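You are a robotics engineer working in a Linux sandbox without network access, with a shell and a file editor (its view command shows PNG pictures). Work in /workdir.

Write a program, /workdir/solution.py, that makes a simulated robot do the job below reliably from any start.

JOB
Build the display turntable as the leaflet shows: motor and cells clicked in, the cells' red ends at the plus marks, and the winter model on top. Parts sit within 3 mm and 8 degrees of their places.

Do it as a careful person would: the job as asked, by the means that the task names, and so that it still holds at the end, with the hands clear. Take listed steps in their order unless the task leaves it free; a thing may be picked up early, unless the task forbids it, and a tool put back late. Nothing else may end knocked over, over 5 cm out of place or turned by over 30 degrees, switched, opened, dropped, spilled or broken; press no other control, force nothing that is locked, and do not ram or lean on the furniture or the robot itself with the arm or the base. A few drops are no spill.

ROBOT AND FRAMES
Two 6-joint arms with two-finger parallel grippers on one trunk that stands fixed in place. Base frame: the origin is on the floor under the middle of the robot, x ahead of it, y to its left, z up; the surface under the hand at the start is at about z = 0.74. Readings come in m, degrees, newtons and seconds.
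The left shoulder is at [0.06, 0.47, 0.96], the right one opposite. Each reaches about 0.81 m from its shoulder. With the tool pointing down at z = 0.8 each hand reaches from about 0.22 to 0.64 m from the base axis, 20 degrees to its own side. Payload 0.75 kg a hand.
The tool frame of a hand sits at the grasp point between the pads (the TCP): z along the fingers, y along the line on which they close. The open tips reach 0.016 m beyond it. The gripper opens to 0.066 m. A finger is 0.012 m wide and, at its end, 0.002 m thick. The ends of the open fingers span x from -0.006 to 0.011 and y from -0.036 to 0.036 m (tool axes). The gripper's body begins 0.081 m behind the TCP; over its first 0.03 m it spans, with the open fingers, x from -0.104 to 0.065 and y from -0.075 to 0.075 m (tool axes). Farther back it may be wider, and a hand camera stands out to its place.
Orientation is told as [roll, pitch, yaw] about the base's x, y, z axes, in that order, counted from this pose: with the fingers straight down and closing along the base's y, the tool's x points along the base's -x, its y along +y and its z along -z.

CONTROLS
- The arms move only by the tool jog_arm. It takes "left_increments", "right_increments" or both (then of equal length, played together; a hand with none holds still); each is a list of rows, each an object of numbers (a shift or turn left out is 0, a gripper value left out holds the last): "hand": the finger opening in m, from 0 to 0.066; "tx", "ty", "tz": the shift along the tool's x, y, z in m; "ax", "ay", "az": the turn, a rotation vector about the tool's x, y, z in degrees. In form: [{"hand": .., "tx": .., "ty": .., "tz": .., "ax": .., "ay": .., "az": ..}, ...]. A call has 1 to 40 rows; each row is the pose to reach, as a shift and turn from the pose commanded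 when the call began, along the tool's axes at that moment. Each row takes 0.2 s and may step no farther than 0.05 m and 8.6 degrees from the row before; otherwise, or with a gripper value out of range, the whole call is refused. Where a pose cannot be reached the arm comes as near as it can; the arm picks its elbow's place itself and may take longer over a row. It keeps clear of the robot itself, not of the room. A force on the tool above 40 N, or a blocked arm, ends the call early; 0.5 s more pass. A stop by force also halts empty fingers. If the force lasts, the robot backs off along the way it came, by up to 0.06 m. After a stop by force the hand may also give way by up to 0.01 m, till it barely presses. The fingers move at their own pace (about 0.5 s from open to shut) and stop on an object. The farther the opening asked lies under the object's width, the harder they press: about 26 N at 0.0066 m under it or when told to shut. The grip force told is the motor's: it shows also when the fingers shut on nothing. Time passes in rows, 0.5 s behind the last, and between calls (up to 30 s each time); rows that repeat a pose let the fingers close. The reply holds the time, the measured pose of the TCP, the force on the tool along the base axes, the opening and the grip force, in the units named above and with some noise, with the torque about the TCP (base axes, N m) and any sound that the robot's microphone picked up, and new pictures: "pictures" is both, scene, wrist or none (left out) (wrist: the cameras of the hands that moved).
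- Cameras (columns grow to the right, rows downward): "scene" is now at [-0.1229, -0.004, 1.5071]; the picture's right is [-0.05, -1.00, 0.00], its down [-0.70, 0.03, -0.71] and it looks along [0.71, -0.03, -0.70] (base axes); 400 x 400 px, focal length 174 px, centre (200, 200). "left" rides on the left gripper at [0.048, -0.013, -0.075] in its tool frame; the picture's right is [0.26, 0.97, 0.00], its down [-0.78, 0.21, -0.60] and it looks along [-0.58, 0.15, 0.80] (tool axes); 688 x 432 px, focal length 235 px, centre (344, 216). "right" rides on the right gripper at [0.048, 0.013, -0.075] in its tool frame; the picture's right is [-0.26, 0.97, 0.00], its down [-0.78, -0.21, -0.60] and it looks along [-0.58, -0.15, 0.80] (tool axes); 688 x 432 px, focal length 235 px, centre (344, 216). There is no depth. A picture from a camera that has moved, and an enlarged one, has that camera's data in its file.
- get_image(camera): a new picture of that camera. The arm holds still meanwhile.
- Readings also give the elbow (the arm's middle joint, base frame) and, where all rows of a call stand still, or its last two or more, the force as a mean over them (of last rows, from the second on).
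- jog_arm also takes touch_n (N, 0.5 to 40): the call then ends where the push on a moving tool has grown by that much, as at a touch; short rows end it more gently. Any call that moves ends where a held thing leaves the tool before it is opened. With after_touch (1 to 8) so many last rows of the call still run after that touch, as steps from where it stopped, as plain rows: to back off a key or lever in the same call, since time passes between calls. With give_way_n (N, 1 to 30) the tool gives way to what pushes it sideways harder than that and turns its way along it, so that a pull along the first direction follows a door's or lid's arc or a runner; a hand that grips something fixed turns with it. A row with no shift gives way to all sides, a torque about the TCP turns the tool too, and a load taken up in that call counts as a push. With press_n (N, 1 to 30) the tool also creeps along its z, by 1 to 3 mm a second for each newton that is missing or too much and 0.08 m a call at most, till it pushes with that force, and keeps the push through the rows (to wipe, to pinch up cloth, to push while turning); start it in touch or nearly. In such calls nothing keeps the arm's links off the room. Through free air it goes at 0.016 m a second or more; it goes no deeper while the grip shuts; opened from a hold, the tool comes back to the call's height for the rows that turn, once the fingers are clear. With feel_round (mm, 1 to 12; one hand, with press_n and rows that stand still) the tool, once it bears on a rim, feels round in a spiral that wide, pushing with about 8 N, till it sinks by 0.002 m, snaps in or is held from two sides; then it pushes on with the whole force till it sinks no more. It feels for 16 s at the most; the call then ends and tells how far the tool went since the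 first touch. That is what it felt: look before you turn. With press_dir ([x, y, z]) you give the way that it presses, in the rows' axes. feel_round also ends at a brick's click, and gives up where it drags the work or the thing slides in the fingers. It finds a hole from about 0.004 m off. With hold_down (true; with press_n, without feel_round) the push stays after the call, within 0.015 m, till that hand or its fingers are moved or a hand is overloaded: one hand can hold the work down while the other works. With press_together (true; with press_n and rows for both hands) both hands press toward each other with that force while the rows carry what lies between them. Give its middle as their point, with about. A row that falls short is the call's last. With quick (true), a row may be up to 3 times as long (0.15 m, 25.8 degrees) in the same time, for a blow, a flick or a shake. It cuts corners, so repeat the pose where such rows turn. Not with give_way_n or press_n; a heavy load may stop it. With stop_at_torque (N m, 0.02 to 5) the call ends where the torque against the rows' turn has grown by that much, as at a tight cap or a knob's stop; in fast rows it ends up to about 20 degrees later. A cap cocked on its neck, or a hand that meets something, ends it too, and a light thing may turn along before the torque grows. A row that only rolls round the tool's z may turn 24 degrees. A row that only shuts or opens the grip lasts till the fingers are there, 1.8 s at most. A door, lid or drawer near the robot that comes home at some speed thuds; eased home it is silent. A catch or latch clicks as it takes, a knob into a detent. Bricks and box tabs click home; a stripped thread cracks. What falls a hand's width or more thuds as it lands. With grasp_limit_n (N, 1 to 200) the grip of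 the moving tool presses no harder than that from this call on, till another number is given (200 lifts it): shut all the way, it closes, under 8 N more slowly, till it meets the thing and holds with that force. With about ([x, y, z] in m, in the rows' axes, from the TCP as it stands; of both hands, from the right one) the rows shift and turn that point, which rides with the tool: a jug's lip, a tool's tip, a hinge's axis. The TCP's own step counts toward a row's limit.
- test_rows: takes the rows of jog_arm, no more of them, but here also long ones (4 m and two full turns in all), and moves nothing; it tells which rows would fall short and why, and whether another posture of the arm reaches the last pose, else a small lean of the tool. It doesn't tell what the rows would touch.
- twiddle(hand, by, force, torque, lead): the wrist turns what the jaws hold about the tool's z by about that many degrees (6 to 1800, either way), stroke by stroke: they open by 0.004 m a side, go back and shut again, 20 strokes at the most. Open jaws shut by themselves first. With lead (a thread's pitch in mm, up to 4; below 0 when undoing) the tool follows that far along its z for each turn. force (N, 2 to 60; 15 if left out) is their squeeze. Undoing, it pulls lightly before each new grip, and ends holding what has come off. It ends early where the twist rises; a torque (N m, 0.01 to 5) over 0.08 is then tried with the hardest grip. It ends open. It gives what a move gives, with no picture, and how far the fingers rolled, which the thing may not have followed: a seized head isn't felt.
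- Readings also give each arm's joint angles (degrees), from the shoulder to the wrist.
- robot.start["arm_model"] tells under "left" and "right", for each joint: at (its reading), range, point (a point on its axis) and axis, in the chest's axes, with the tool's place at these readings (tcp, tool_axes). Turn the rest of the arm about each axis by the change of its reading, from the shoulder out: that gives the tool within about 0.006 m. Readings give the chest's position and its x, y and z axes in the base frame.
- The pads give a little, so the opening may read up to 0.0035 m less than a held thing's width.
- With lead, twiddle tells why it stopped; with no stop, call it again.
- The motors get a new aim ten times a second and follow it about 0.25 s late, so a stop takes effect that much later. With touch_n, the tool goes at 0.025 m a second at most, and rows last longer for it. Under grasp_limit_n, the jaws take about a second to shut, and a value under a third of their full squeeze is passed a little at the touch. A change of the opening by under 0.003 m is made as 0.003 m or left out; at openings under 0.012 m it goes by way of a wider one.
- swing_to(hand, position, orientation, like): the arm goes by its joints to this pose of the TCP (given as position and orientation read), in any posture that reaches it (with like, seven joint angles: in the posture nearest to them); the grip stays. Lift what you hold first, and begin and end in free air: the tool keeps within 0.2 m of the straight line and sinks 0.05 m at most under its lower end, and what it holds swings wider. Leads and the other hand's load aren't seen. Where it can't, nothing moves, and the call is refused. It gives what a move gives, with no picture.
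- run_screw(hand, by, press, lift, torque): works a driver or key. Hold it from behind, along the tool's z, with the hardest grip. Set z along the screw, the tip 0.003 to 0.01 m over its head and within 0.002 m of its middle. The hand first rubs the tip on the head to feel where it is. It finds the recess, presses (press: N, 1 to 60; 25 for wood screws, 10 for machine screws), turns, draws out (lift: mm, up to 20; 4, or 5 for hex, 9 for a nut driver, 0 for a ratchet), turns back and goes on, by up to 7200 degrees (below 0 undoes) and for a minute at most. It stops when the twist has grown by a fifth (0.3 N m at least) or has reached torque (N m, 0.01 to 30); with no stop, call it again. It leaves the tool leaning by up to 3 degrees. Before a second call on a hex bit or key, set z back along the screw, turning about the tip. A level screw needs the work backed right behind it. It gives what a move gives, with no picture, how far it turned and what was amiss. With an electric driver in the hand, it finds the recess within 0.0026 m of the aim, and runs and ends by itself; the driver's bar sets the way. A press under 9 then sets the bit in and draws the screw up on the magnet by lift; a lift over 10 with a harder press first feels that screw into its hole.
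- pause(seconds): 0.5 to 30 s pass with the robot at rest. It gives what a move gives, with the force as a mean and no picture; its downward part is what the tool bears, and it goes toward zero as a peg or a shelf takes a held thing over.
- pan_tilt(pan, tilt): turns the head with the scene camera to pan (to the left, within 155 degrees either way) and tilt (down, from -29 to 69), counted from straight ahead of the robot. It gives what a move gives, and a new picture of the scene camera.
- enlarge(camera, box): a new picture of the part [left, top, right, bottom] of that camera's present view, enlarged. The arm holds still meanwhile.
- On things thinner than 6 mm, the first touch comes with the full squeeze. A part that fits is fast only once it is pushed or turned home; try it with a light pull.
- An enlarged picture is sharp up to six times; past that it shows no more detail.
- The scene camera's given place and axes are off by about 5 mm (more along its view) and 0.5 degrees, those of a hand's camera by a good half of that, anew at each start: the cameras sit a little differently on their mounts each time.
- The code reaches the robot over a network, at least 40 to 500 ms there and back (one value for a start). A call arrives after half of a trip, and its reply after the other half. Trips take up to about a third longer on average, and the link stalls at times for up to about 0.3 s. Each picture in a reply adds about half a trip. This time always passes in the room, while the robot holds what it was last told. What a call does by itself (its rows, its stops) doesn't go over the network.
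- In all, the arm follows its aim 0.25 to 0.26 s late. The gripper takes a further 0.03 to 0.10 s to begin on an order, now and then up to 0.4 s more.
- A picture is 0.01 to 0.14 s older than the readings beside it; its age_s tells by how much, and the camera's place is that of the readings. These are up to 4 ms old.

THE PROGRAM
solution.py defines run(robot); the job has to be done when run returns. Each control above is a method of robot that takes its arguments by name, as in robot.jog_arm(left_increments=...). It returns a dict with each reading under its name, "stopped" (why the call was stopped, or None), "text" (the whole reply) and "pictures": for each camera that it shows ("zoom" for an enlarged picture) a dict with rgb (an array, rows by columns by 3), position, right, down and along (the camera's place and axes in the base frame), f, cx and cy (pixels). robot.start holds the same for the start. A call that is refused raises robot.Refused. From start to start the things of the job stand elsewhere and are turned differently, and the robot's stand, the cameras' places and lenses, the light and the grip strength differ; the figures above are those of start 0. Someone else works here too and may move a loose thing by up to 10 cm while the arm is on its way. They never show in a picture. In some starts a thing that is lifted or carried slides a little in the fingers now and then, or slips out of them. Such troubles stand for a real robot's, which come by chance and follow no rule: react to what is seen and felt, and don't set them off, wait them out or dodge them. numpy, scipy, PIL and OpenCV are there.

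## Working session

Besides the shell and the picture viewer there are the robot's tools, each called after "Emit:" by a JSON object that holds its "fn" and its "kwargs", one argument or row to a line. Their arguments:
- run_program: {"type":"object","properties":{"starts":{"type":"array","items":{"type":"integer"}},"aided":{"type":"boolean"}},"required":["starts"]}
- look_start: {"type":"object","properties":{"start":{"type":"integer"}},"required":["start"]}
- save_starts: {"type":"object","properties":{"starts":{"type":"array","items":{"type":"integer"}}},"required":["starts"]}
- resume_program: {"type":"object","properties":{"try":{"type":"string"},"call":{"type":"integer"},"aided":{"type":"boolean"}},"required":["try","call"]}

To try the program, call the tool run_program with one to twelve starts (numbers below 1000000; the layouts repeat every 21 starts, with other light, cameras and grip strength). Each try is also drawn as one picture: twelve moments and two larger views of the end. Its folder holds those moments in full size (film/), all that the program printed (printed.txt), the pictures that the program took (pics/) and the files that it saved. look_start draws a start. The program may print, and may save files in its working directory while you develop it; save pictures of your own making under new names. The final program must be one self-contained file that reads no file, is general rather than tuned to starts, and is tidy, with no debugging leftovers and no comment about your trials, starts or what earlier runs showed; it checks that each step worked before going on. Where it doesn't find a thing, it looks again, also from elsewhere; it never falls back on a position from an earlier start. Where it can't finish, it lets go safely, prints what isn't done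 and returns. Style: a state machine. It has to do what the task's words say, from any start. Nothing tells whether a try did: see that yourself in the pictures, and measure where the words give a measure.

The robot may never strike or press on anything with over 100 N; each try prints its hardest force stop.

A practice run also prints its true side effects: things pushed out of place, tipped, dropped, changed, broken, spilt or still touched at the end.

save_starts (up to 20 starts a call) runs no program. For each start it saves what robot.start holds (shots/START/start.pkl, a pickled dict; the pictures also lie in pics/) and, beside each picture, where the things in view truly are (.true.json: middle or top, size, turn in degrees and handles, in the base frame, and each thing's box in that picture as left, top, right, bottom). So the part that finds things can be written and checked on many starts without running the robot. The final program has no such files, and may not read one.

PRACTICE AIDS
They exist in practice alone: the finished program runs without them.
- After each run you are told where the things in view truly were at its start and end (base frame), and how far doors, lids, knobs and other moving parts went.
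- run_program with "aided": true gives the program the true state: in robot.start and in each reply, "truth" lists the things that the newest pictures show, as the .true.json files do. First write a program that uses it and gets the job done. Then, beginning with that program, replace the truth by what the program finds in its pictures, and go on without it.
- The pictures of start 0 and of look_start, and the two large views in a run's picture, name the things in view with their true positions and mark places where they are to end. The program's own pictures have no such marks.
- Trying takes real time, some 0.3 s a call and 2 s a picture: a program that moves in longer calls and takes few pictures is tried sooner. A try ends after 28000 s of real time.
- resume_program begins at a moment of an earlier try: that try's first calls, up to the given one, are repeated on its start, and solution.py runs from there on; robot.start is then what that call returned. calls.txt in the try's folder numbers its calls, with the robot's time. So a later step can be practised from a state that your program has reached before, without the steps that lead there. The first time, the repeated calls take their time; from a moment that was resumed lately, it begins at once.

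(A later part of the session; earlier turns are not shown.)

View /tmp/m.png

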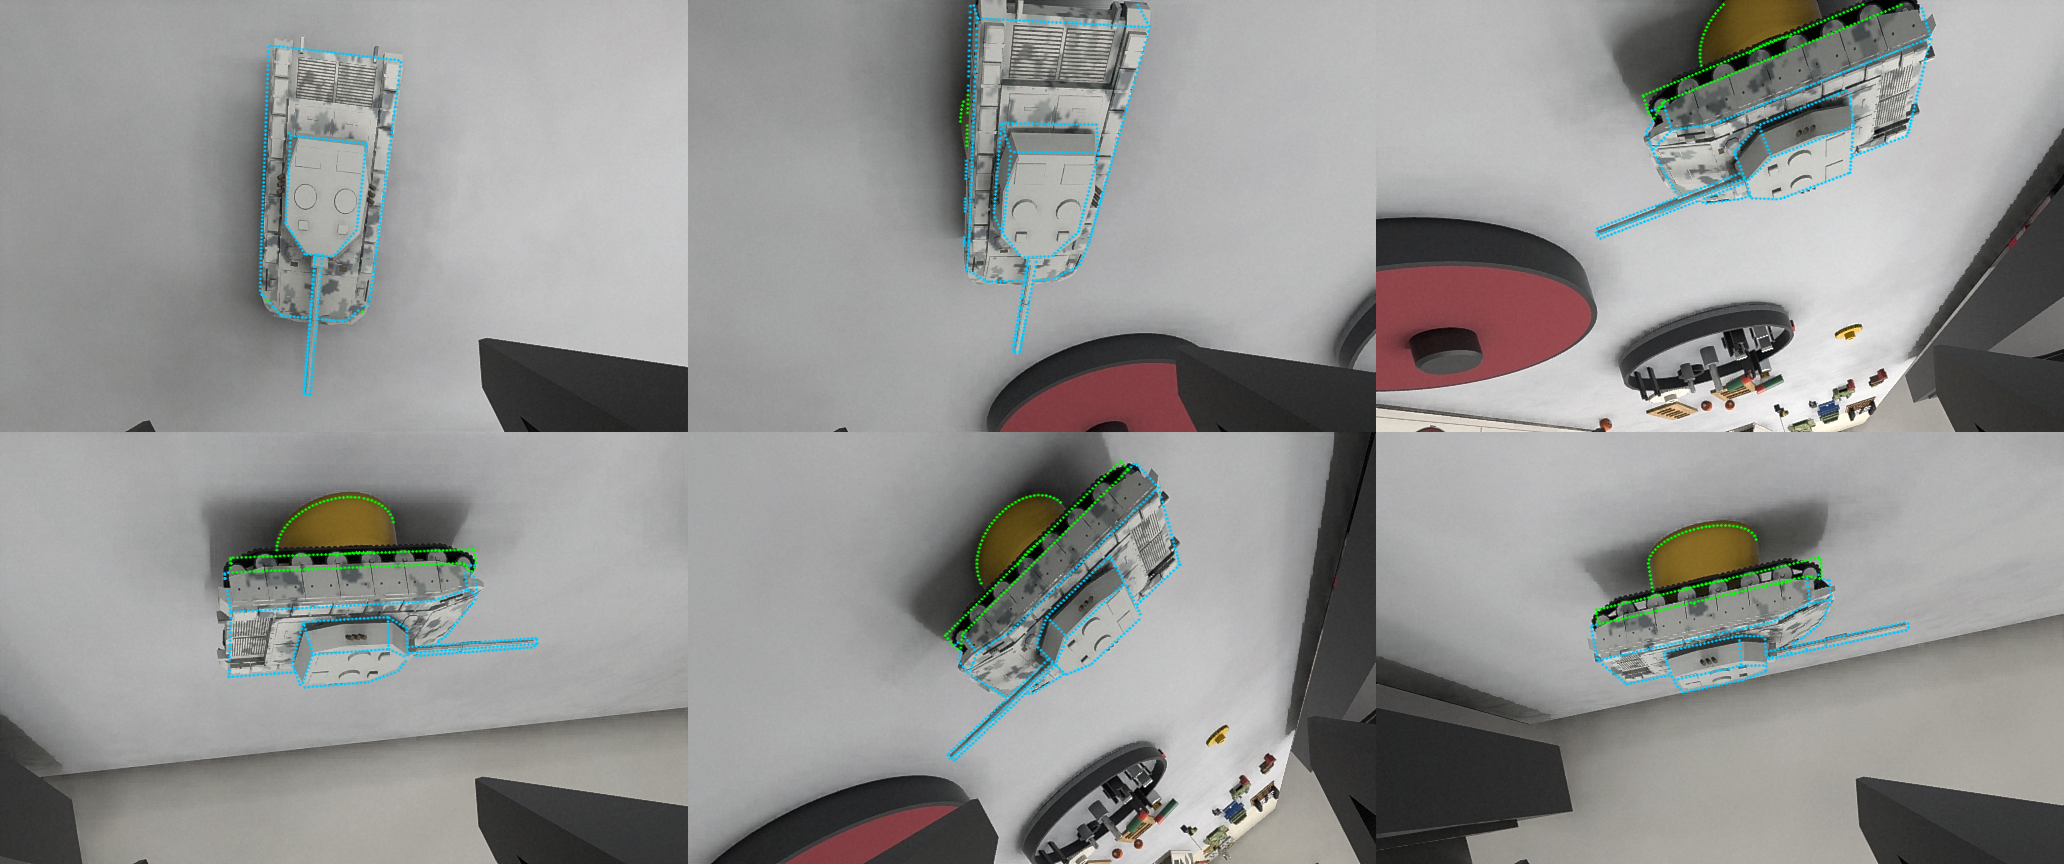

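```bash
cd /workdir; ls -la . src dev runs; wc -l src/*.py; cat src/a_geometry.py src/b_shapes.py
```

```text
.:
total 84
drwxr-xr-x  8 agent agent  4096 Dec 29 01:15 .
drwxr-xr-x 22 root  root   4096 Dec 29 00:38 ..
drwxr-xr-x  2 agent agent  4096 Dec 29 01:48 dev
drwxr-xr-x  2 agent agent  4096 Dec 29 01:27 pics
drwxr-xr-x 29 agent agent  4096 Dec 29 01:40 runs
drwxr-xr-x 22 agent agent  4096 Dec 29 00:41 shots
-rw-r--r--  1 agent agent 50662 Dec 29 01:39 solution.py
drwxr-xr-x  2 agent agent  4096 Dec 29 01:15 src
drwxr-xr-x  3 agent agent  4096 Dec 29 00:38 start0

dev:
total 468
drwxr-xr-x 2 agent agent   4096 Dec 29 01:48 .
drwxr-xr-x 8 agent agent   4096 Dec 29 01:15 ..
-rw-r--r-- 1 agent agent    325 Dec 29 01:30 an12.py
-rw-r--r-- 1 agent agent 311341 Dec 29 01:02 an7.pkl
-rw-r--r-- 1 agent agent   3134 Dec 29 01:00 an7.py
-rw-r--r-- 1 agent agent   1738 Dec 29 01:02 an7b.py
-rw-r--r-- 1 agent agent   1402 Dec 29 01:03 ank.py
-rw-r--r-- 1 agent agent   3126 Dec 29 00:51 basemodel.py
-rw-r--r-- 1 agent agent   3682 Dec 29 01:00 bfit.pkl
-rw-r--r-- 1 agent agent   1974 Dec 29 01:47 dbg.py
-rw-r--r-- 1 agent agent   1134 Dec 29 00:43 e1.py
-rw-r--r-- 1 agent agent   1275 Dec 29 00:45 e2.py
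-rw-r--r-- 1 agent agent   1275 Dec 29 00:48 e3.py
-rw-r--r-- 1 agent agent   1163 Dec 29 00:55 e4.py
-rw-r--r-- 1 agent agent    995 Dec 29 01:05 e5.py
-rw-r--r-- 1 agent agent   1203 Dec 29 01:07 e6.py
-rw-r--r-- 1 agent agent   4060 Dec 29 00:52 fitbase.py
-rw-r--r-- 1 agent agent   1882 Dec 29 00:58 fitfinger.py
-rw-r--r-- 1 agent agent   2923 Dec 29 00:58 fitgen.py
-rw-r--r-- 1 agent agent   1551 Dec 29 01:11 fitparts.py
-rw-r--r-- 1 agent agent   2906 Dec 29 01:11 fitsmall.py
-rw-r--r-- 1 agent agent   1291 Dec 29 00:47 kin.py
-rw-r--r-- 1 agent agent   1804 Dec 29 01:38 lay.py
-rw-r--r-- 1 agent agent   2756 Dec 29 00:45 lib0.py
-rw-r--r-- 1 agent agent    562 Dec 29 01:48 lv.py
-rw-r--r-- 1 agent agent    661 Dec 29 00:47 mont.py
-rw-r--r-- 1 agent agent   6773 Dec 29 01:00 mounts.pkl
-rw-r--r-- 1 agent agent   1046 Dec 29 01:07 ortho.py
-rw-r--r-- 1 agent agent    976 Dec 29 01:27 plot.py
-rw-r--r-- 1 agent agent   2187 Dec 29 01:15 t1.py
-rw-r--r-- 1 agent agent   1943 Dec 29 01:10 tank.py
-rw-r--r-- 1 agent agent   7436 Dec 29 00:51 vis0.py
-rw-r--r-- 1 agent agent   6761 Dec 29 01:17 x1.py
-rw-r--r-- 1 agent agent   1635 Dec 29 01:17 x1a.py
-rw-r--r-- 1 agent agent   1057 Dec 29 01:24 x2.py
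-rw-r--r-- 1 agent agent    985 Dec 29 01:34 x3.py
-rw-r--r-- 1 agent agent   5002 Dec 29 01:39 x4.py

runs:
total 116
drwxr-xr-x 29 agent agent 4096 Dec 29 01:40 .
drwxr-xr-x  8 agent agent 4096 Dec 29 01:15 ..
drwxr-xr-x  3 agent agent 4096 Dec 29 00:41 002_start1
drwxr-xr-x  4 agent agent 4096 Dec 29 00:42 003_start0
drwxr-xr-x  4 agent agent 4096 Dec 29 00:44 004_start0
drwxr-xr-x  4 agent agent 4096 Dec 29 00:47 005_start11
drwxr-xr-x  4 agent agent 4096 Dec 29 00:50 006_start19
drwxr-xr-x  4 agent agent 4096 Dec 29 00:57 007_start12
drwxr-xr-x  4 agent agent 4096 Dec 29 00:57 007_start4
drwxr-xr-x  4 agent agent 4096 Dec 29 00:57 007_start6
drwxr-xr-x  4 agent agent 4096 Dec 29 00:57 007_start7
drwxr-xr-x  4 agent agent 4096 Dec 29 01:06 008_start0
drwxr-xr-x  4 agent agent 4096 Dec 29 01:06 008_start1
drwxr-xr-x  4 agent agent 4096 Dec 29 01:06 008_start2
drwxr-xr-x  4 agent agent 4096 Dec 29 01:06 008_start3
drwxr-xr-x  4 agent agent 4096 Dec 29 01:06 008_start4
drwxr-xr-x  4 agent agent 4096 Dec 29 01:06 008_start5
drwxr-xr-x  4 agent agent 4096 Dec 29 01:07 008_start6
drwxr-xr-x  4 agent agent 4096 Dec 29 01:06 008_start7
drwxr-xr-x  4 agent agent 4096 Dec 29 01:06 008_start8
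drwxr-xr-x  4 agent agent 4096 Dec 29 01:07 008_start9
drwxr-xr-x  4 agent agent 4096 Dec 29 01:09 009_start4
drwxr-xr-x  4 agent agent 4096 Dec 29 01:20 010_start4
drwxr-xr-x  4 agent agent 4096 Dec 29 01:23 011_start4
drwxr-xr-x  4 agent agent 4096 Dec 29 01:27 012_start4
drwxr-xr-x  4 agent agent 4096 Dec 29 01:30 013_start4
drwxr-xr-x  4 agent agent 4096 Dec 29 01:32 014_start4
drwxr-xr-x  4 agent agent 4096 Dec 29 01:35 015_start4
drwxr-xr-x  4 agent agent 4096 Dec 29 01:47 016_start4

src:
total 56
drwxr-xr-x 2 agent agent  4096 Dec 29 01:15 .
drwxr-xr-x 8 agent agent  4096 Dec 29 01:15 ..
-rw-r--r-- 1 agent agent  2525 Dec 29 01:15 a_geometry.py
-rw-r--r-- 1 agent agent  8363 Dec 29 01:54 b_shapes.py
-rw-r--r-- 1 agent agent 12433 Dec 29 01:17 c_vision.py
-rw-r--r-- 1 agent agent 14248 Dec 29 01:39 d_arm.py
   96 src/a_geometry.py
  157 src/b_shapes.py
  238 src/c_vision.py
  277 src/d_arm.py
  768 total
"""Builds the display turntable in the leaflet's order: cells, motor, gears, rollers, platter, model.

The scene camera finds the things, the hand cameras fit their shapes, and a state machine
fetches, seats and checks one part after the other.  Lengths are metres and angles radians,
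except in the shapes, which are drawn in millimetres.
"""
import itertools
from dataclasses import dataclass, field

import cv2
import numpy as np
from scipy import ndimage, optimize
from scipy.spatial import ConvexHull

MM, DEG = 1e-3, np.pi / 180
X, Y, Z = np.eye(3)
TOOL_DOWN = np.diag([-1., 1., -1.])


class Trouble(Exception):
    """A step did not work; the state machine decides what to do about it."""


# ---------------------------------------------------------------- geometry

def turn(vector):
    return cv2.Rodrigues(np.array(vector, float))[0]


def turn_vector(rotation):
    return cv2.Rodrigues(np.ascontiguousarray(rotation))[0].ravel()


def frame(place=(0, 0, 0), rotation=np.eye(3)):
    pose = np.eye(4)
    pose[:3, :3], pose[:3, 3] = rotation, place
    return pose


def flat(x, y, z=0., yaw=0.):
    return frame((x, y, z), turn(Z * yaw))


def inverse(pose):
    return frame(-pose[:3, :3].T @ pose[:3, 3], pose[:3, :3].T)


def carry(pose, points):
    return np.asarray(points) @ pose[:3, :3].T + pose[:3, 3]


def nudged(pose, change):
    """The pose turned about its own origin by change[:3] and shifted by change[3:], in the outer axes."""
    return frame(pose[:3, 3] + change[3:6], turn(change[:3]) @ pose[:3, :3])


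def shifted(pose, shift):
    return frame(pose[:3, 3] + shift, pose[:3, :3])


def difference(pose, origin):
    return np.r_[turn_vector(pose[:3, :3] @ origin[:3, :3].T), pose[:3, 3] - origin[:3, 3]]


def norm(vector):
    return np.linalg.norm(vector, axis=-1)


def unit(vector):
    return vector / np.maximum(norm(vector), 1e-12)[..., None]


def heading(vector):
    return np.arctan2(vector[1], vector[0])


def wrapped(angle):
    return (angle + np.pi) % (2 * np.pi) - np.pi


def between(a, b):
    """The shortest rotation vector that takes direction a to direction b."""
    cross = np.cross(a, b)
    return unit(cross) * np.arctan2(norm(cross), a @ b)


def apart(pose, other):
    """The level distance between two poses."""
    return norm(pose[:2, 3] - other[:2, 3])


def spread(degrees, millimetres):
    """Standard deviations of a pose: three turns and three shifts."""
    return np.r_[np.broadcast_to(degrees, 3) * DEG, np.broadcast_to(millimetres, 3) * MM]


# ---------------------------------------------------------------- shapes

PAINTS = dict(table=(165, 165, 165), dark=(30, 30, 30), floor=(125, 125, 125), post=(85, 85, 85),
              steel=(120, 120, 120), bed=(55, 55, 55), finger=(25, 25, 25), red=(160, 45, 35),
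              green=(40, 90, 55), orange=(170, 80, 30), yellow=(180, 140, 30), white=(190, 184, 170),
              brass=(120, 90, 20), felt=(125, 40, 48), bore=(85, 80, 70), winter=(150, 150, 150), hidden=(0, 0, 0))
PAINT = {name: index for index, name in enumerate(PAINTS)}
COLOURS = np.array(list(PAINTS.values()), float)
ALONG_X = frame(rotation=np.array([[0, 0, 1], [1, 0, 0], [0, 1, 0]]))


class Shape:
    """A closed surface of flat, painted faces."""

    def __init__(self):
        self.corners, self.faces, self.paints = [], [], []

    def add(self, corners, faces, paints, pose):
        self.faces += [np.array(face) + len(self.corners) for face in faces]
        self.paints += [PAINT[paint] for paint in np.broadcast_to(paints, len(faces))]
        self.corners += list(carry(pose, np.array(corners) * MM))
        return self

    def lathe(self, profile, paints, pose=np.eye(4), sides=32):
        """Turns (radius, height) points about z: a solid if they begin on the axis, else a ring."""
        solid = profile[0][0] == 0
        paints = list(np.broadcast_to(paints, len(profile) - solid))
        rings = profile[1:-1] if solid else profile
        angles, grow = np.arange(sides) * 2 * np.pi / sides, 2 / (1 + np.cos(np.pi / sides))
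        corners = [(r * grow * np.cos(a), r * grow * np.sin(a), z) for r, z in rings for a in angles]
        faces, painted = [], []
        for j in range(len(rings) - solid):
            low, high = j * sides, (j + 1) % len(rings) * sides
            faces += [(low + i, low + (i + 1) % sides, high + (i + 1) % sides, high + i) for i in range(sides)]
            painted += [paints[j + solid]] * sides
        if solid:
            faces += [range(sides - 1, -1, -1), range(len(corners) - sides, len(corners))]
            painted += [paints[0], paints[-1]]
        return self.add(corners, faces, painted, pose)

    def prism(self, outline, low, high, paint, pose=np.eye(4)):
        n = len(outline)
        faces = [range(n - 1, -1, -1), range(n, 2 * n)] + [(i, (i + 1) % n, n + (i + 1) % n, n + i) for i in range(n)]
        return self.add([(x, y, z) for z in (low, high) for x, y in outline], faces, paint, pose)

    def hull(self, corners, paint, pose=np.eye(4)):
        corners = np.array(corners, float)
        hull = ConvexHull(corners)
        faces = [face if np.cross(*np.diff(corners[face], axis=0)) @ plane[:3] > 0 else face[::-1]
                 for face, plane in zip(hull.simplices, hull.equations)]
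        return self.add(corners, faces, paint, pose)

    def done(self):
        self.corners, self.paints = np.array(self.corners), np.array(self.paints)
        loops = [(face, np.roll(face, -1)) for face in self.faces]
        self.normals = unit(np.array([np.cross(self.corners[a], self.corners[b]).sum(0) for a, b in loops]))
        self.anchors = self.corners[[face[0] for face in self.faces]]
        owner = {edge: index for index, loop in enumerate(loops) for edge in zip(*loop)}
        self.edges = np.array([(a, b, index, owner[b, a]) for (a, b), index in owner.items() if a < b])
        return self


def oblong(x, y):
    return [(-x, -y), (x, -y), (x, y), (-x, y)]


def spot(x, y, z=0., degrees=0.):
    return flat(x * MM, y * MM, z * MM, degrees * DEG)


FLOOR = 8 * MM
POST, RING, BAYS, FORKS = (-33.23, 33.23), (-57.23, 33.23), (-30, -60), (90, 210, 330)


def base_shape():
    """Origin: on the floor plate under the spindle; +x toward the plus marks, -y toward the switch."""
    shape = Shape().lathe([(0, -8), (89, -8), (89, 0), (0, 0)], 'floor', sides=48)
    shape.lathe([(92, 0), (92, 13.9), (88, 13.9), (88, 0)], 'dark', sides=96)
    for place, radius, top in (((0, 0), 4, 50), (POST, 3, 33)):
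        shape.lathe([(0, 0), (2 * radius, 0), (2 * radius, 18), (0, 18)], ['post', 'post', 'floor'], spot(*place))
        shape.lathe([(0, 18), (radius, 18), (radius, top - 2.3), (radius - 1.15, top), (0, top)], 'steel', spot(*place), 20)
    shape.lathe([(15.45, 0), (15.45, 6.9), (13.7, 6.9), (12.33, 5.5), (12.33, 0)], 'dark', spot(*RING))
    half = [(6.45, 0), (6.45, 30.85), (4.6, 30.85), (2.9, 28.4), (2.9, 24.35)]
    for degrees, (low, high) in itertools.product(FORKS, ((63.1, 66.35), (77.7, 81))):
        shape.prism(half + [(-y, z) for y, z in half[::-1]], low, high, 'dark', spot(0, 0, 0, degrees) @ ALONG_X)
    for y in BAYS:
        shape.prism(oblong(25.2, 4.05), 0, 1.2, 'bed', spot(0, y))
        for degrees, x in itertools.product((0, 180), (-18, 18)):
            clip = [(7.65, 0), (10.55, 0), (10.55, 10.7), (9.1, 10.7), (7.65, 8.7)]
            shape.prism(clip, x - 2.9, x + 2.9, 'dark', spot(0, y, 0, degrees) @ ALONG_X)
        for degrees in (90, 270):
            contact = [(25.75, 0), (26.65, 0), (26.65, 11), (28.7, 13.8), (27.8, 14.3), (25.75, 11)]
            shape.prism(contact, -5.8, 5.8, 'steel', spot(0, y, 0, degrees) @ ALONG_X)
        shape.prism(oblong(6.5, 1.58), 0, .15, 'red', spot(38, y)).prism(oblong(1.58, 6.5), 0, .15, 'red', spot(38, y))
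        shape.prism(oblong(6.5, 1.58), 0, .15, 'bed', spot(-38, y))
    return shape.prism(oblong(8.8, 2), 2.2, 9.5, 'red', spot(0, -92.4)).done()


def cell_shape():
    """Along x, the red end at +x."""
    profile = [(0, -25), (6.4, -25), (7, -24.4), (7, 9), (7, 23), (6.4, 23.6), (2.6, 23.6), (2.6, 25), (0, 25)]
    return Shape().lathe(profile, ['steel', 'green', 'green', 'red', 'red', 'red', 'steel', 'steel'], ALONG_X, 24).done()


def roller_shape():
    half = [(0, 9.5), (2.5, 9.5), (2.5, 5), (7.6, 5), (9, 3.6)]
    paints = ['steel'] * 2 + ['orange'] * 5 + ['steel'] * 2
    return Shape().lathe([(r, -x) for r, x in half] + half[::-1], paints, ALONG_X, 24).done()


def motor_shape():
    shape = Shape().lathe([(0, 0), (10.9, 0), (12, 1.1), (12, 15.9), (10.9, 17), (0, 17)], 'steel')
    return shape.lathe([(0, 18), (6, 18), (6, 24), (0, 24)], 'brass', sides=24).done()


def gear_shape(radius, hub, bore, paint):
    """The disc's radius is taken halfway up the teeth."""
    profile = [(radius, 0), (radius, 5.3), (hub, 5.3), (hub, 13), (bore, 13), (bore, 0)]
    return Shape().lathe(profile, [paint] * 4 + ['bore', paint], sides=40).done()


def platter_shape():
    shape = Shape().lathe([(0, 0), (91, 0), (91, 21), (87, 21), (0, 21)], ['dark'] * 3 + ['felt'], sides=96)
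    return shape.lathe([(0, 21), (18, 21), (18, 35), (16, 37), (0, 37)], 'dark').done()


def model_shape():
    """Origin: under the middle of the mount; the gun points along -y."""
    shape = Shape().lathe([(0, 0), (24, 0), (24, 20), (0, 20)], 'yellow').prism(oblong(23.5, 46), 20, 26, 'dark')
    hull = [(25, -40, 26), (25, 49, 26), (25, 49, 39.5), (25, -25, 39.5), (25, -40, 36), (15, -50, 33), (15, -50, 26)]
    turret = [(16, -11, 39.5), (7, -22, 39.5), (16, 22, 39.5), (14.5, -10, 51), (6, -21, 51), (14.5, 20, 51)]
    for piece in (hull, turret, [(1.5, y, z) for y in (-83, -21) for z in (44.5, 47)]):
        shape.hull(piece + [(-x, y, z) for x, y, z in piece], 'winter')
    return shape.done()


def fingertips_shape(gap):
    """In the grip frame: the origin lies between the ends of the fingers, which point along z."""
    finger = [(x, y, 0) for x in (-5, 5) for y in (-.13, 1.5)]
    finger += [(-20.8, 4.35, -45), (14.1, 4.35, -45), (14.1, 21.7, -45), (-20.8, 14.2, -45)]
    shape = Shape()
    for side in (1, -1):
        shape.hull(np.array(finger) * (1, side, 1), 'finger', frame(Y * side * gap / 2))
    shape.done().paints[shape.normals[:, 2] < -.9] = PAINT['hidden']
    return shape


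def hand_shape(gap):
    """All that the hand hides from its own camera, in the grip frame."""
    finger = [(x, y, 0) for x in (-5, 5) for y in (-.13, 1.5)] + [(-33, 7.5, -78), (16, 5, -52), (16, 25.5, -52), (-33, 30, -78)]
    root = [(x, y, z) for x, z in ((14, -49), (25, -60), (25, -75), (-33, -78)) for y in (7, 38)]
    shape = Shape().prism(oblong(28, 62), -88, -76, 'hidden', spot(-10, 0))
    for side, piece in itertools.product((1, -1), (finger, root)):
        shape.hull(np.array(piece) * (1, side, 1), 'hidden', frame(Y * side * gap / 2))
    return shape.done()
```

```bash
cd /workdir; cat src/c_vision.py
```

```text
# ---------------------------------------------------------------- pictures

def camera_pose(picture):
    left, _, right = np.linalg.svd(np.array([picture['right'], picture['down'], picture['along']], float).T)
    return frame(picture['position'], left @ right)


def grey_gains(rgb):
    """Channel gains that make the table, which fills most of the picture, neutral."""
    pixels = cv2.blur(rgb, (5, 5))[::4, ::4].reshape(-1, 3) + 1.
    level = pixels.mean(1)
    pixels = pixels[(level > .6 * np.median(level)) & (pixels.max(1) < 250)]
    return 1 / np.median(pixels / pixels.mean(1, keepdims=True), 0)


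class View:
    """A colour-balanced picture and the pose of its camera."""

    def __init__(self, picture, pose, gains):
        self.image = picture['rgb'].astype(np.float32) * gains.astype(np.float32)
        self.f, self.centre = picture['f'], np.array([picture['cx'], picture['cy']]) - .5
        self.size = np.array(self.image.shape[1::-1])
        self.pose, self.screens, self.blurs = pose, [], {}

    def blurred(self, sigma):
        sigma = round(max(.7, sigma) * 2) / 2 + .2
        if sigma not in self.blurs:
            self.blurs[sigma] = cv2.GaussianBlur(self.image, (0, 0), sigma) * max(1, sigma / 1.2)
        return self.blurs[sigma]

    def pixels(self, points):
        """Of points in the camera's axes."""
        return points[..., :2] / np.maximum(points[..., 2:], 1e-3) * self.f + self.centre

    def project(self, points):
        return self.pixels(carry(inverse(self.pose), points))

    def on_level(self, pixel, height):
        ray = self.pose[:3, :3] @ np.r_[(pixel - self.centre) / self.f, 1]
        return self.pose[:3, 3] + ray * (height - self.pose[2, 3]) / ray[2]

    def scale(self, point):
        """Pixels a metre at that point."""
        return self.f / max(carry(inverse(self.pose), point)[2], .02)

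    def inside(self, pixels, margin=0):
        return ((pixels > margin) & (pixels < self.size - 1 - margin)).all(-1)


def sample(image, pixels):
    pixels = pixels.astype(np.float32)
    return cv2.remap(image, pixels[..., 0], pixels[..., 1], cv2.INTER_LINEAR, borderMode=cv2.BORDER_REPLICATE)


class Drawing:
    """What a view should show: for each pixel the inverse depth, the paint and whose surface it is."""

    def __init__(self, view, bodies):
        self.view, size = view, view.size[::-1]
        self.nearness, self.paint, self.owner = np.zeros(size, np.float32), np.zeros(size, np.int8), np.zeros(size, np.int8)
        for shape, pose in view.screens:
            self.draw(shape, pose, 0)
        for shape, pose in bodies:
            self.draw(shape, inverse(view.pose) @ pose, 0)

    def including(self, shape, pose):
        other = Drawing.__new__(Drawing)
        other.view, other.nearness, other.paint, other.owner = self.view, self.nearness.copy(), self.paint.copy(), self.owner.copy()
        other.draw(shape, inverse(self.view.pose) @ pose, 1)
        return other

    def draw(self, shape, pose, owner):
        view = self.view
        corners, normals = carry(pose, shape.corners), shape.normals @ pose[:3, :3].T
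        offsets = (normals * carry(pose, shape.anchors)).sum(1)
        pixels = np.clip(view.pixels(corners), -2e4, 2e4)
        xs, ys = (((np.arange(n) - c) / view.f).astype(np.float32) for n, c in zip(view.size, view.centre))
        for index in np.flatnonzero(offsets < -1e-5):
            face = shape.faces[index]
            outline, depths = pixels[face], corners[face, 2]
            x0, y0 = np.maximum(outline.min(0), 0).astype(int)
            x1, y1 = np.minimum(outline.max(0) + 2, view.size).astype(int)
            if x1 <= x0 or y1 <= y0 or depths.max() < .004:
                continue
            mask = np.zeros((y1 - y0, x1 - x0), np.uint8)
            cv2.fillPoly(mask, [np.round((outline - (x0, y0)) * 16).astype(np.int32)], 1, shift=4)
            a, b, c = normals[index] / offsets[index]
            nearness = np.clip(a * xs[x0:x1] + b * ys[y0:y1, None] + c, 1 / depths.max(), 1 / max(depths.min(), .004))
            window = np.s_[y0:y1, x0:x1]
            mask = (mask > 0) & (nearness > self.nearness[window])
            self.nearness[window][mask] = nearness[mask]
            self.paint[window][mask], self.owner[window][mask] = shape.paints[index], owner


def contrast_table():
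    """For each pair of paints: the colour direction of the step between them, and whether its sign is known."""
    level = COLOURS.mean(1)
    hue = COLOURS - level[:, None]
    step, vivid = hue[None] - hue[:, None], norm(hue) > 25
    coloured = (vivid[None] | vivid[:, None]) & (norm(step) > 20)
    ratio = np.log((level[None] + 1) / (level[:, None] + 1))
    ratio[PAINT['steel']] *= .6
    ratio[:, PAINT['steel']] *= .6
    shaded = ~coloured & (np.abs(ratio) > .6)
    tinted = ~coloured & ~shaded & (norm(step) > 10)
    direction = np.ones(step.shape) / 3 ** .5
    direction[shaded] *= np.sign(ratio[shaded])[:, None]
    direction[coloured], direction[tinted] = unit(step[coloured]), 3 * unit(step[tinted])
    return direction, coloured | shaded | tinted


STEP_COLOUR, STEP_SIGNED = contrast_table()


class Outline:
    """Points on the visible edges of a shape, with the way across each edge and its expected colour step."""

    def __init__(self, backdrop, shape, pose, creases=False, spacing=3.):
        view, drawing = backdrop.view, backdrop.including(shape, pose)
        pose = inverse(view.pose) @ pose
        corners = carry(pose, shape.corners)
        facing = ((shape.normals @ pose[:3, :3].T) * carry(pose, shape.anchors)).sum(1) < 0
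        start, end, one, two = shape.edges.T
        border = (facing[one] != facing[two]) | facing[one] & (shape.paints[one] != shape.paints[two])
        if creases:
            border |= facing[one] & ((shape.normals[one] * shape.normals[two]).sum(1) < .8)
        start, end, one, two = shape.edges[border & (corners[start, 2] > .01) & (corners[end, 2] > .01)].T
        runs = view.pixels(corners[end]) - view.pixels(corners[start])
        totals = np.r_[0, np.cumsum(np.minimum(norm(runs), 2000))]
        marks = np.arange(spacing / 2, totals[-1], spacing)
        edge = np.searchsorted(totals, marks) - 1
        share = ((marks - totals[edge]) / np.diff(totals)[edge])[:, None]
        points = shape.corners[start[edge]] * (1 - share) + shape.corners[end[edge]] * share
        pixels, depth = view.pixels(carry(pose, points)), carry(pose, points)[:, 2]
        across = unit(runs[edge]) @ [[0, 1], [-1, 0]]

        def beside(layer, distance):
            where = np.clip(np.round(pixels + distance * across).astype(int), 0, view.size - 1)
            return layer[where[:, 1], where[:, 0]]

        own = shape.paints[np.where(facing[one], one, two)[edge]]
        before, after = beside(drawing.paint, -1.6), beside(drawing.paint, 1.6)
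        nearness = np.array([beside(drawing.nearness, -1.6), beside(drawing.nearness, 1.6)])
        slack = .5 * MM + 2.5 * depth / view.f
        keep = view.inside(pixels, 4) & (nearness.min(0) * (depth - slack) < 1) & (nearness.max(0) * (depth - 3 * slack) < 1)
        keep &= (before == own) & (beside(drawing.owner, -1.6) > 0) | (after == own) & (beside(drawing.owner, 1.6) > 0)
        keep &= (before == beside(drawing.paint, -2.8)) & (after == beside(drawing.paint, 2.8))
        for distance in (-5, -1.6, 1.6, 5):
            keep &= beside(drawing.paint, distance) != PAINT['hidden']
        if not creases:
            keep &= STEP_SIGNED[before, after]
        self.view, self.points, self.pixels, self.across = view, points[keep], pixels[keep], across[keep]
        self.colour, self.signed = STEP_COLOUR[before, after][keep], STEP_SIGNED[before, after][keep]

    def measure(self, image, reach):
        """Finds each edge in the picture within reach pixels; sets self.found and self.weight."""
        steps = np.arange(-reach - 1.5, reach + 1.51, .5)
        line = self.pixels[:, None] + steps[:, None] * self.across[:, None]
        along = (self.across @ [[0, 1], [-1, 0]])[:, None]
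        profile = (sum(sample(image, line + k * along) for k in (-1, 0, 1)) / 3 * self.colour[:, None]).sum(2)
        slope = profile[:, 2:] - profile[:, :-2]
        slope = np.where(self.signed[:, None], slope, np.abs(slope))
        left, middle, right, steps = slope[:, :-2], slope[:, 1:-1], slope[:, 2:], steps[2:-2]
        peaks = np.where((middle >= left) & (middle >= right), middle, 0)
        best = np.arange(len(peaks)), np.argmax(peaks * np.exp(-.5 * (steps / reach) ** 2), 1)
        bend = np.minimum(left[best] - 2 * middle[best] + right[best], -1e-6)
        offset = steps[best[1]] + np.clip(.25 * (left[best] - right[best]) / bend, -.3, .3)
        self.found = self.pixels + offset[:, None] * self.across
        self.weight = np.clip((peaks[best] - 2) / 8, 0, 1) * np.where(self.signed, 1, .4)

    def misfit(self, pose):
        """The distances to the found edges in pixels, and their derivatives by a nudge of the pose."""
        view, world = self.view, carry(pose, self.points)
        seen = carry(inverse(view.pose), world)
        slope = np.c_[self.across, -(self.across * seen[:, :2]).sum(1) / seen[:, 2]] * view.f / seen[:, 2:]
        slope = slope @ view.pose[:3, :3].T
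        return ((view.pixels(seen) - self.found) * self.across).sum(1), np.c_[np.cross(world - pose[:3, 3], slope), slope]


@dataclass
class Sighting:
    pose: np.ndarray
    score: float
    count: int = 0
    covariance: np.ndarray = None


def fit(backdrop, shape, pose, prior, deviation, blur=0., reaches=(8, 5, 3, 2.5), creases=False):
    """Moves the pose till the shape's edges lie on the picture's; the score is the share that then do."""
    view = backdrop.view
    sigma = blur * view.scale(pose[:3, 3])
    stiffness = np.diag(1 / deviation ** 2)
    for reach in reaches:
        outline = Outline(backdrop, shape, pose, creases and reach < 6)
        if len(outline.points) < 12:
            return Sighting(pose, 0.)
        reach += sigma
        outline.measure(view.blurred(sigma), reach)
        for _ in range(4):
            miss, slope = outline.misfit(pose)
            weight = outline.weight / (1 + (4 * miss / reach) ** 2) / max(1., sigma)
            covariance = np.linalg.inv(slope.T @ (slope * weight[:, None]) + stiffness)
            pose = nudged(pose, -covariance @ (slope.T @ (weight * miss) + stiffness @ difference(pose, prior)))
    good = (np.abs(outline.misfit(pose)[0]) < 1.2 + .5 * sigma) & (outline.weight > .15)
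    worth = np.where(outline.signed, 1, .3)
    return Sighting(pose, good @ worth / worth.sum(), len(good), covariance)


def search(backdrop, shape, poses, radius, blur=0., level=True):
    """Slides the shape's outline over the picture for each pose; gives the best place, moved on its level."""
    view = backdrop.view
    scale = view.scale(poses[0][:3, 3])
    stride = max(1, round(radius * scale / 16))
    image = view.blurred(max(blur * scale, stride, 1))
    slopes = np.concatenate([cv2.Sobel(image, cv2.CV_32F, *order) / 8 for order in ((1, 0), (0, 1))], 2)
    steps = np.arange(-round(radius * scale / stride), round(radius * scale / stride) + 1) * stride
    best = Sighting(poses[0], 0.)
    for pose in poses:
        outline = Outline(backdrop, shape, pose)
        if len(outline.points) < 10:
            continue
        some = np.s_[::len(outline.points) // 250 + 1]
        pixels, across, colour = np.round(outline.pixels[some]).astype(int), outline.across[some], outline.colour[some]
        columns = np.clip(pixels[:, 0, None, None] + steps, 0, view.size[0] - 1)
        rows = np.clip(pixels[:, 1, None, None] + steps[:, None], 0, view.size[1] - 1)
        local = slopes[rows, columns]
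        dx, dy = (np.einsum('nijc,nc->nij', part, colour) for part in (local[..., :3], local[..., 3:]))
        cosine = (dx * across[:, 0, None, None] + dy * across[:, 1, None, None]) / (np.hypot(dx, dy) + 3)
        scores = (cosine * np.abs(cosine)).mean(0)
        row, column = np.unravel_index(scores.argmax(), scores.shape)
        if scores[row, column] > best.score:
            shift = np.array([steps[column], steps[row]])
            place = view.on_level(view.project(pose[:3, 3]) + shift, pose[2, 3]) if level else \
                pose[:3, 3] + view.pose[:3, :2] @ shift / scale
            best = Sighting(frame(place, pose[:3, :3]), scores[row, column])
    return best
```

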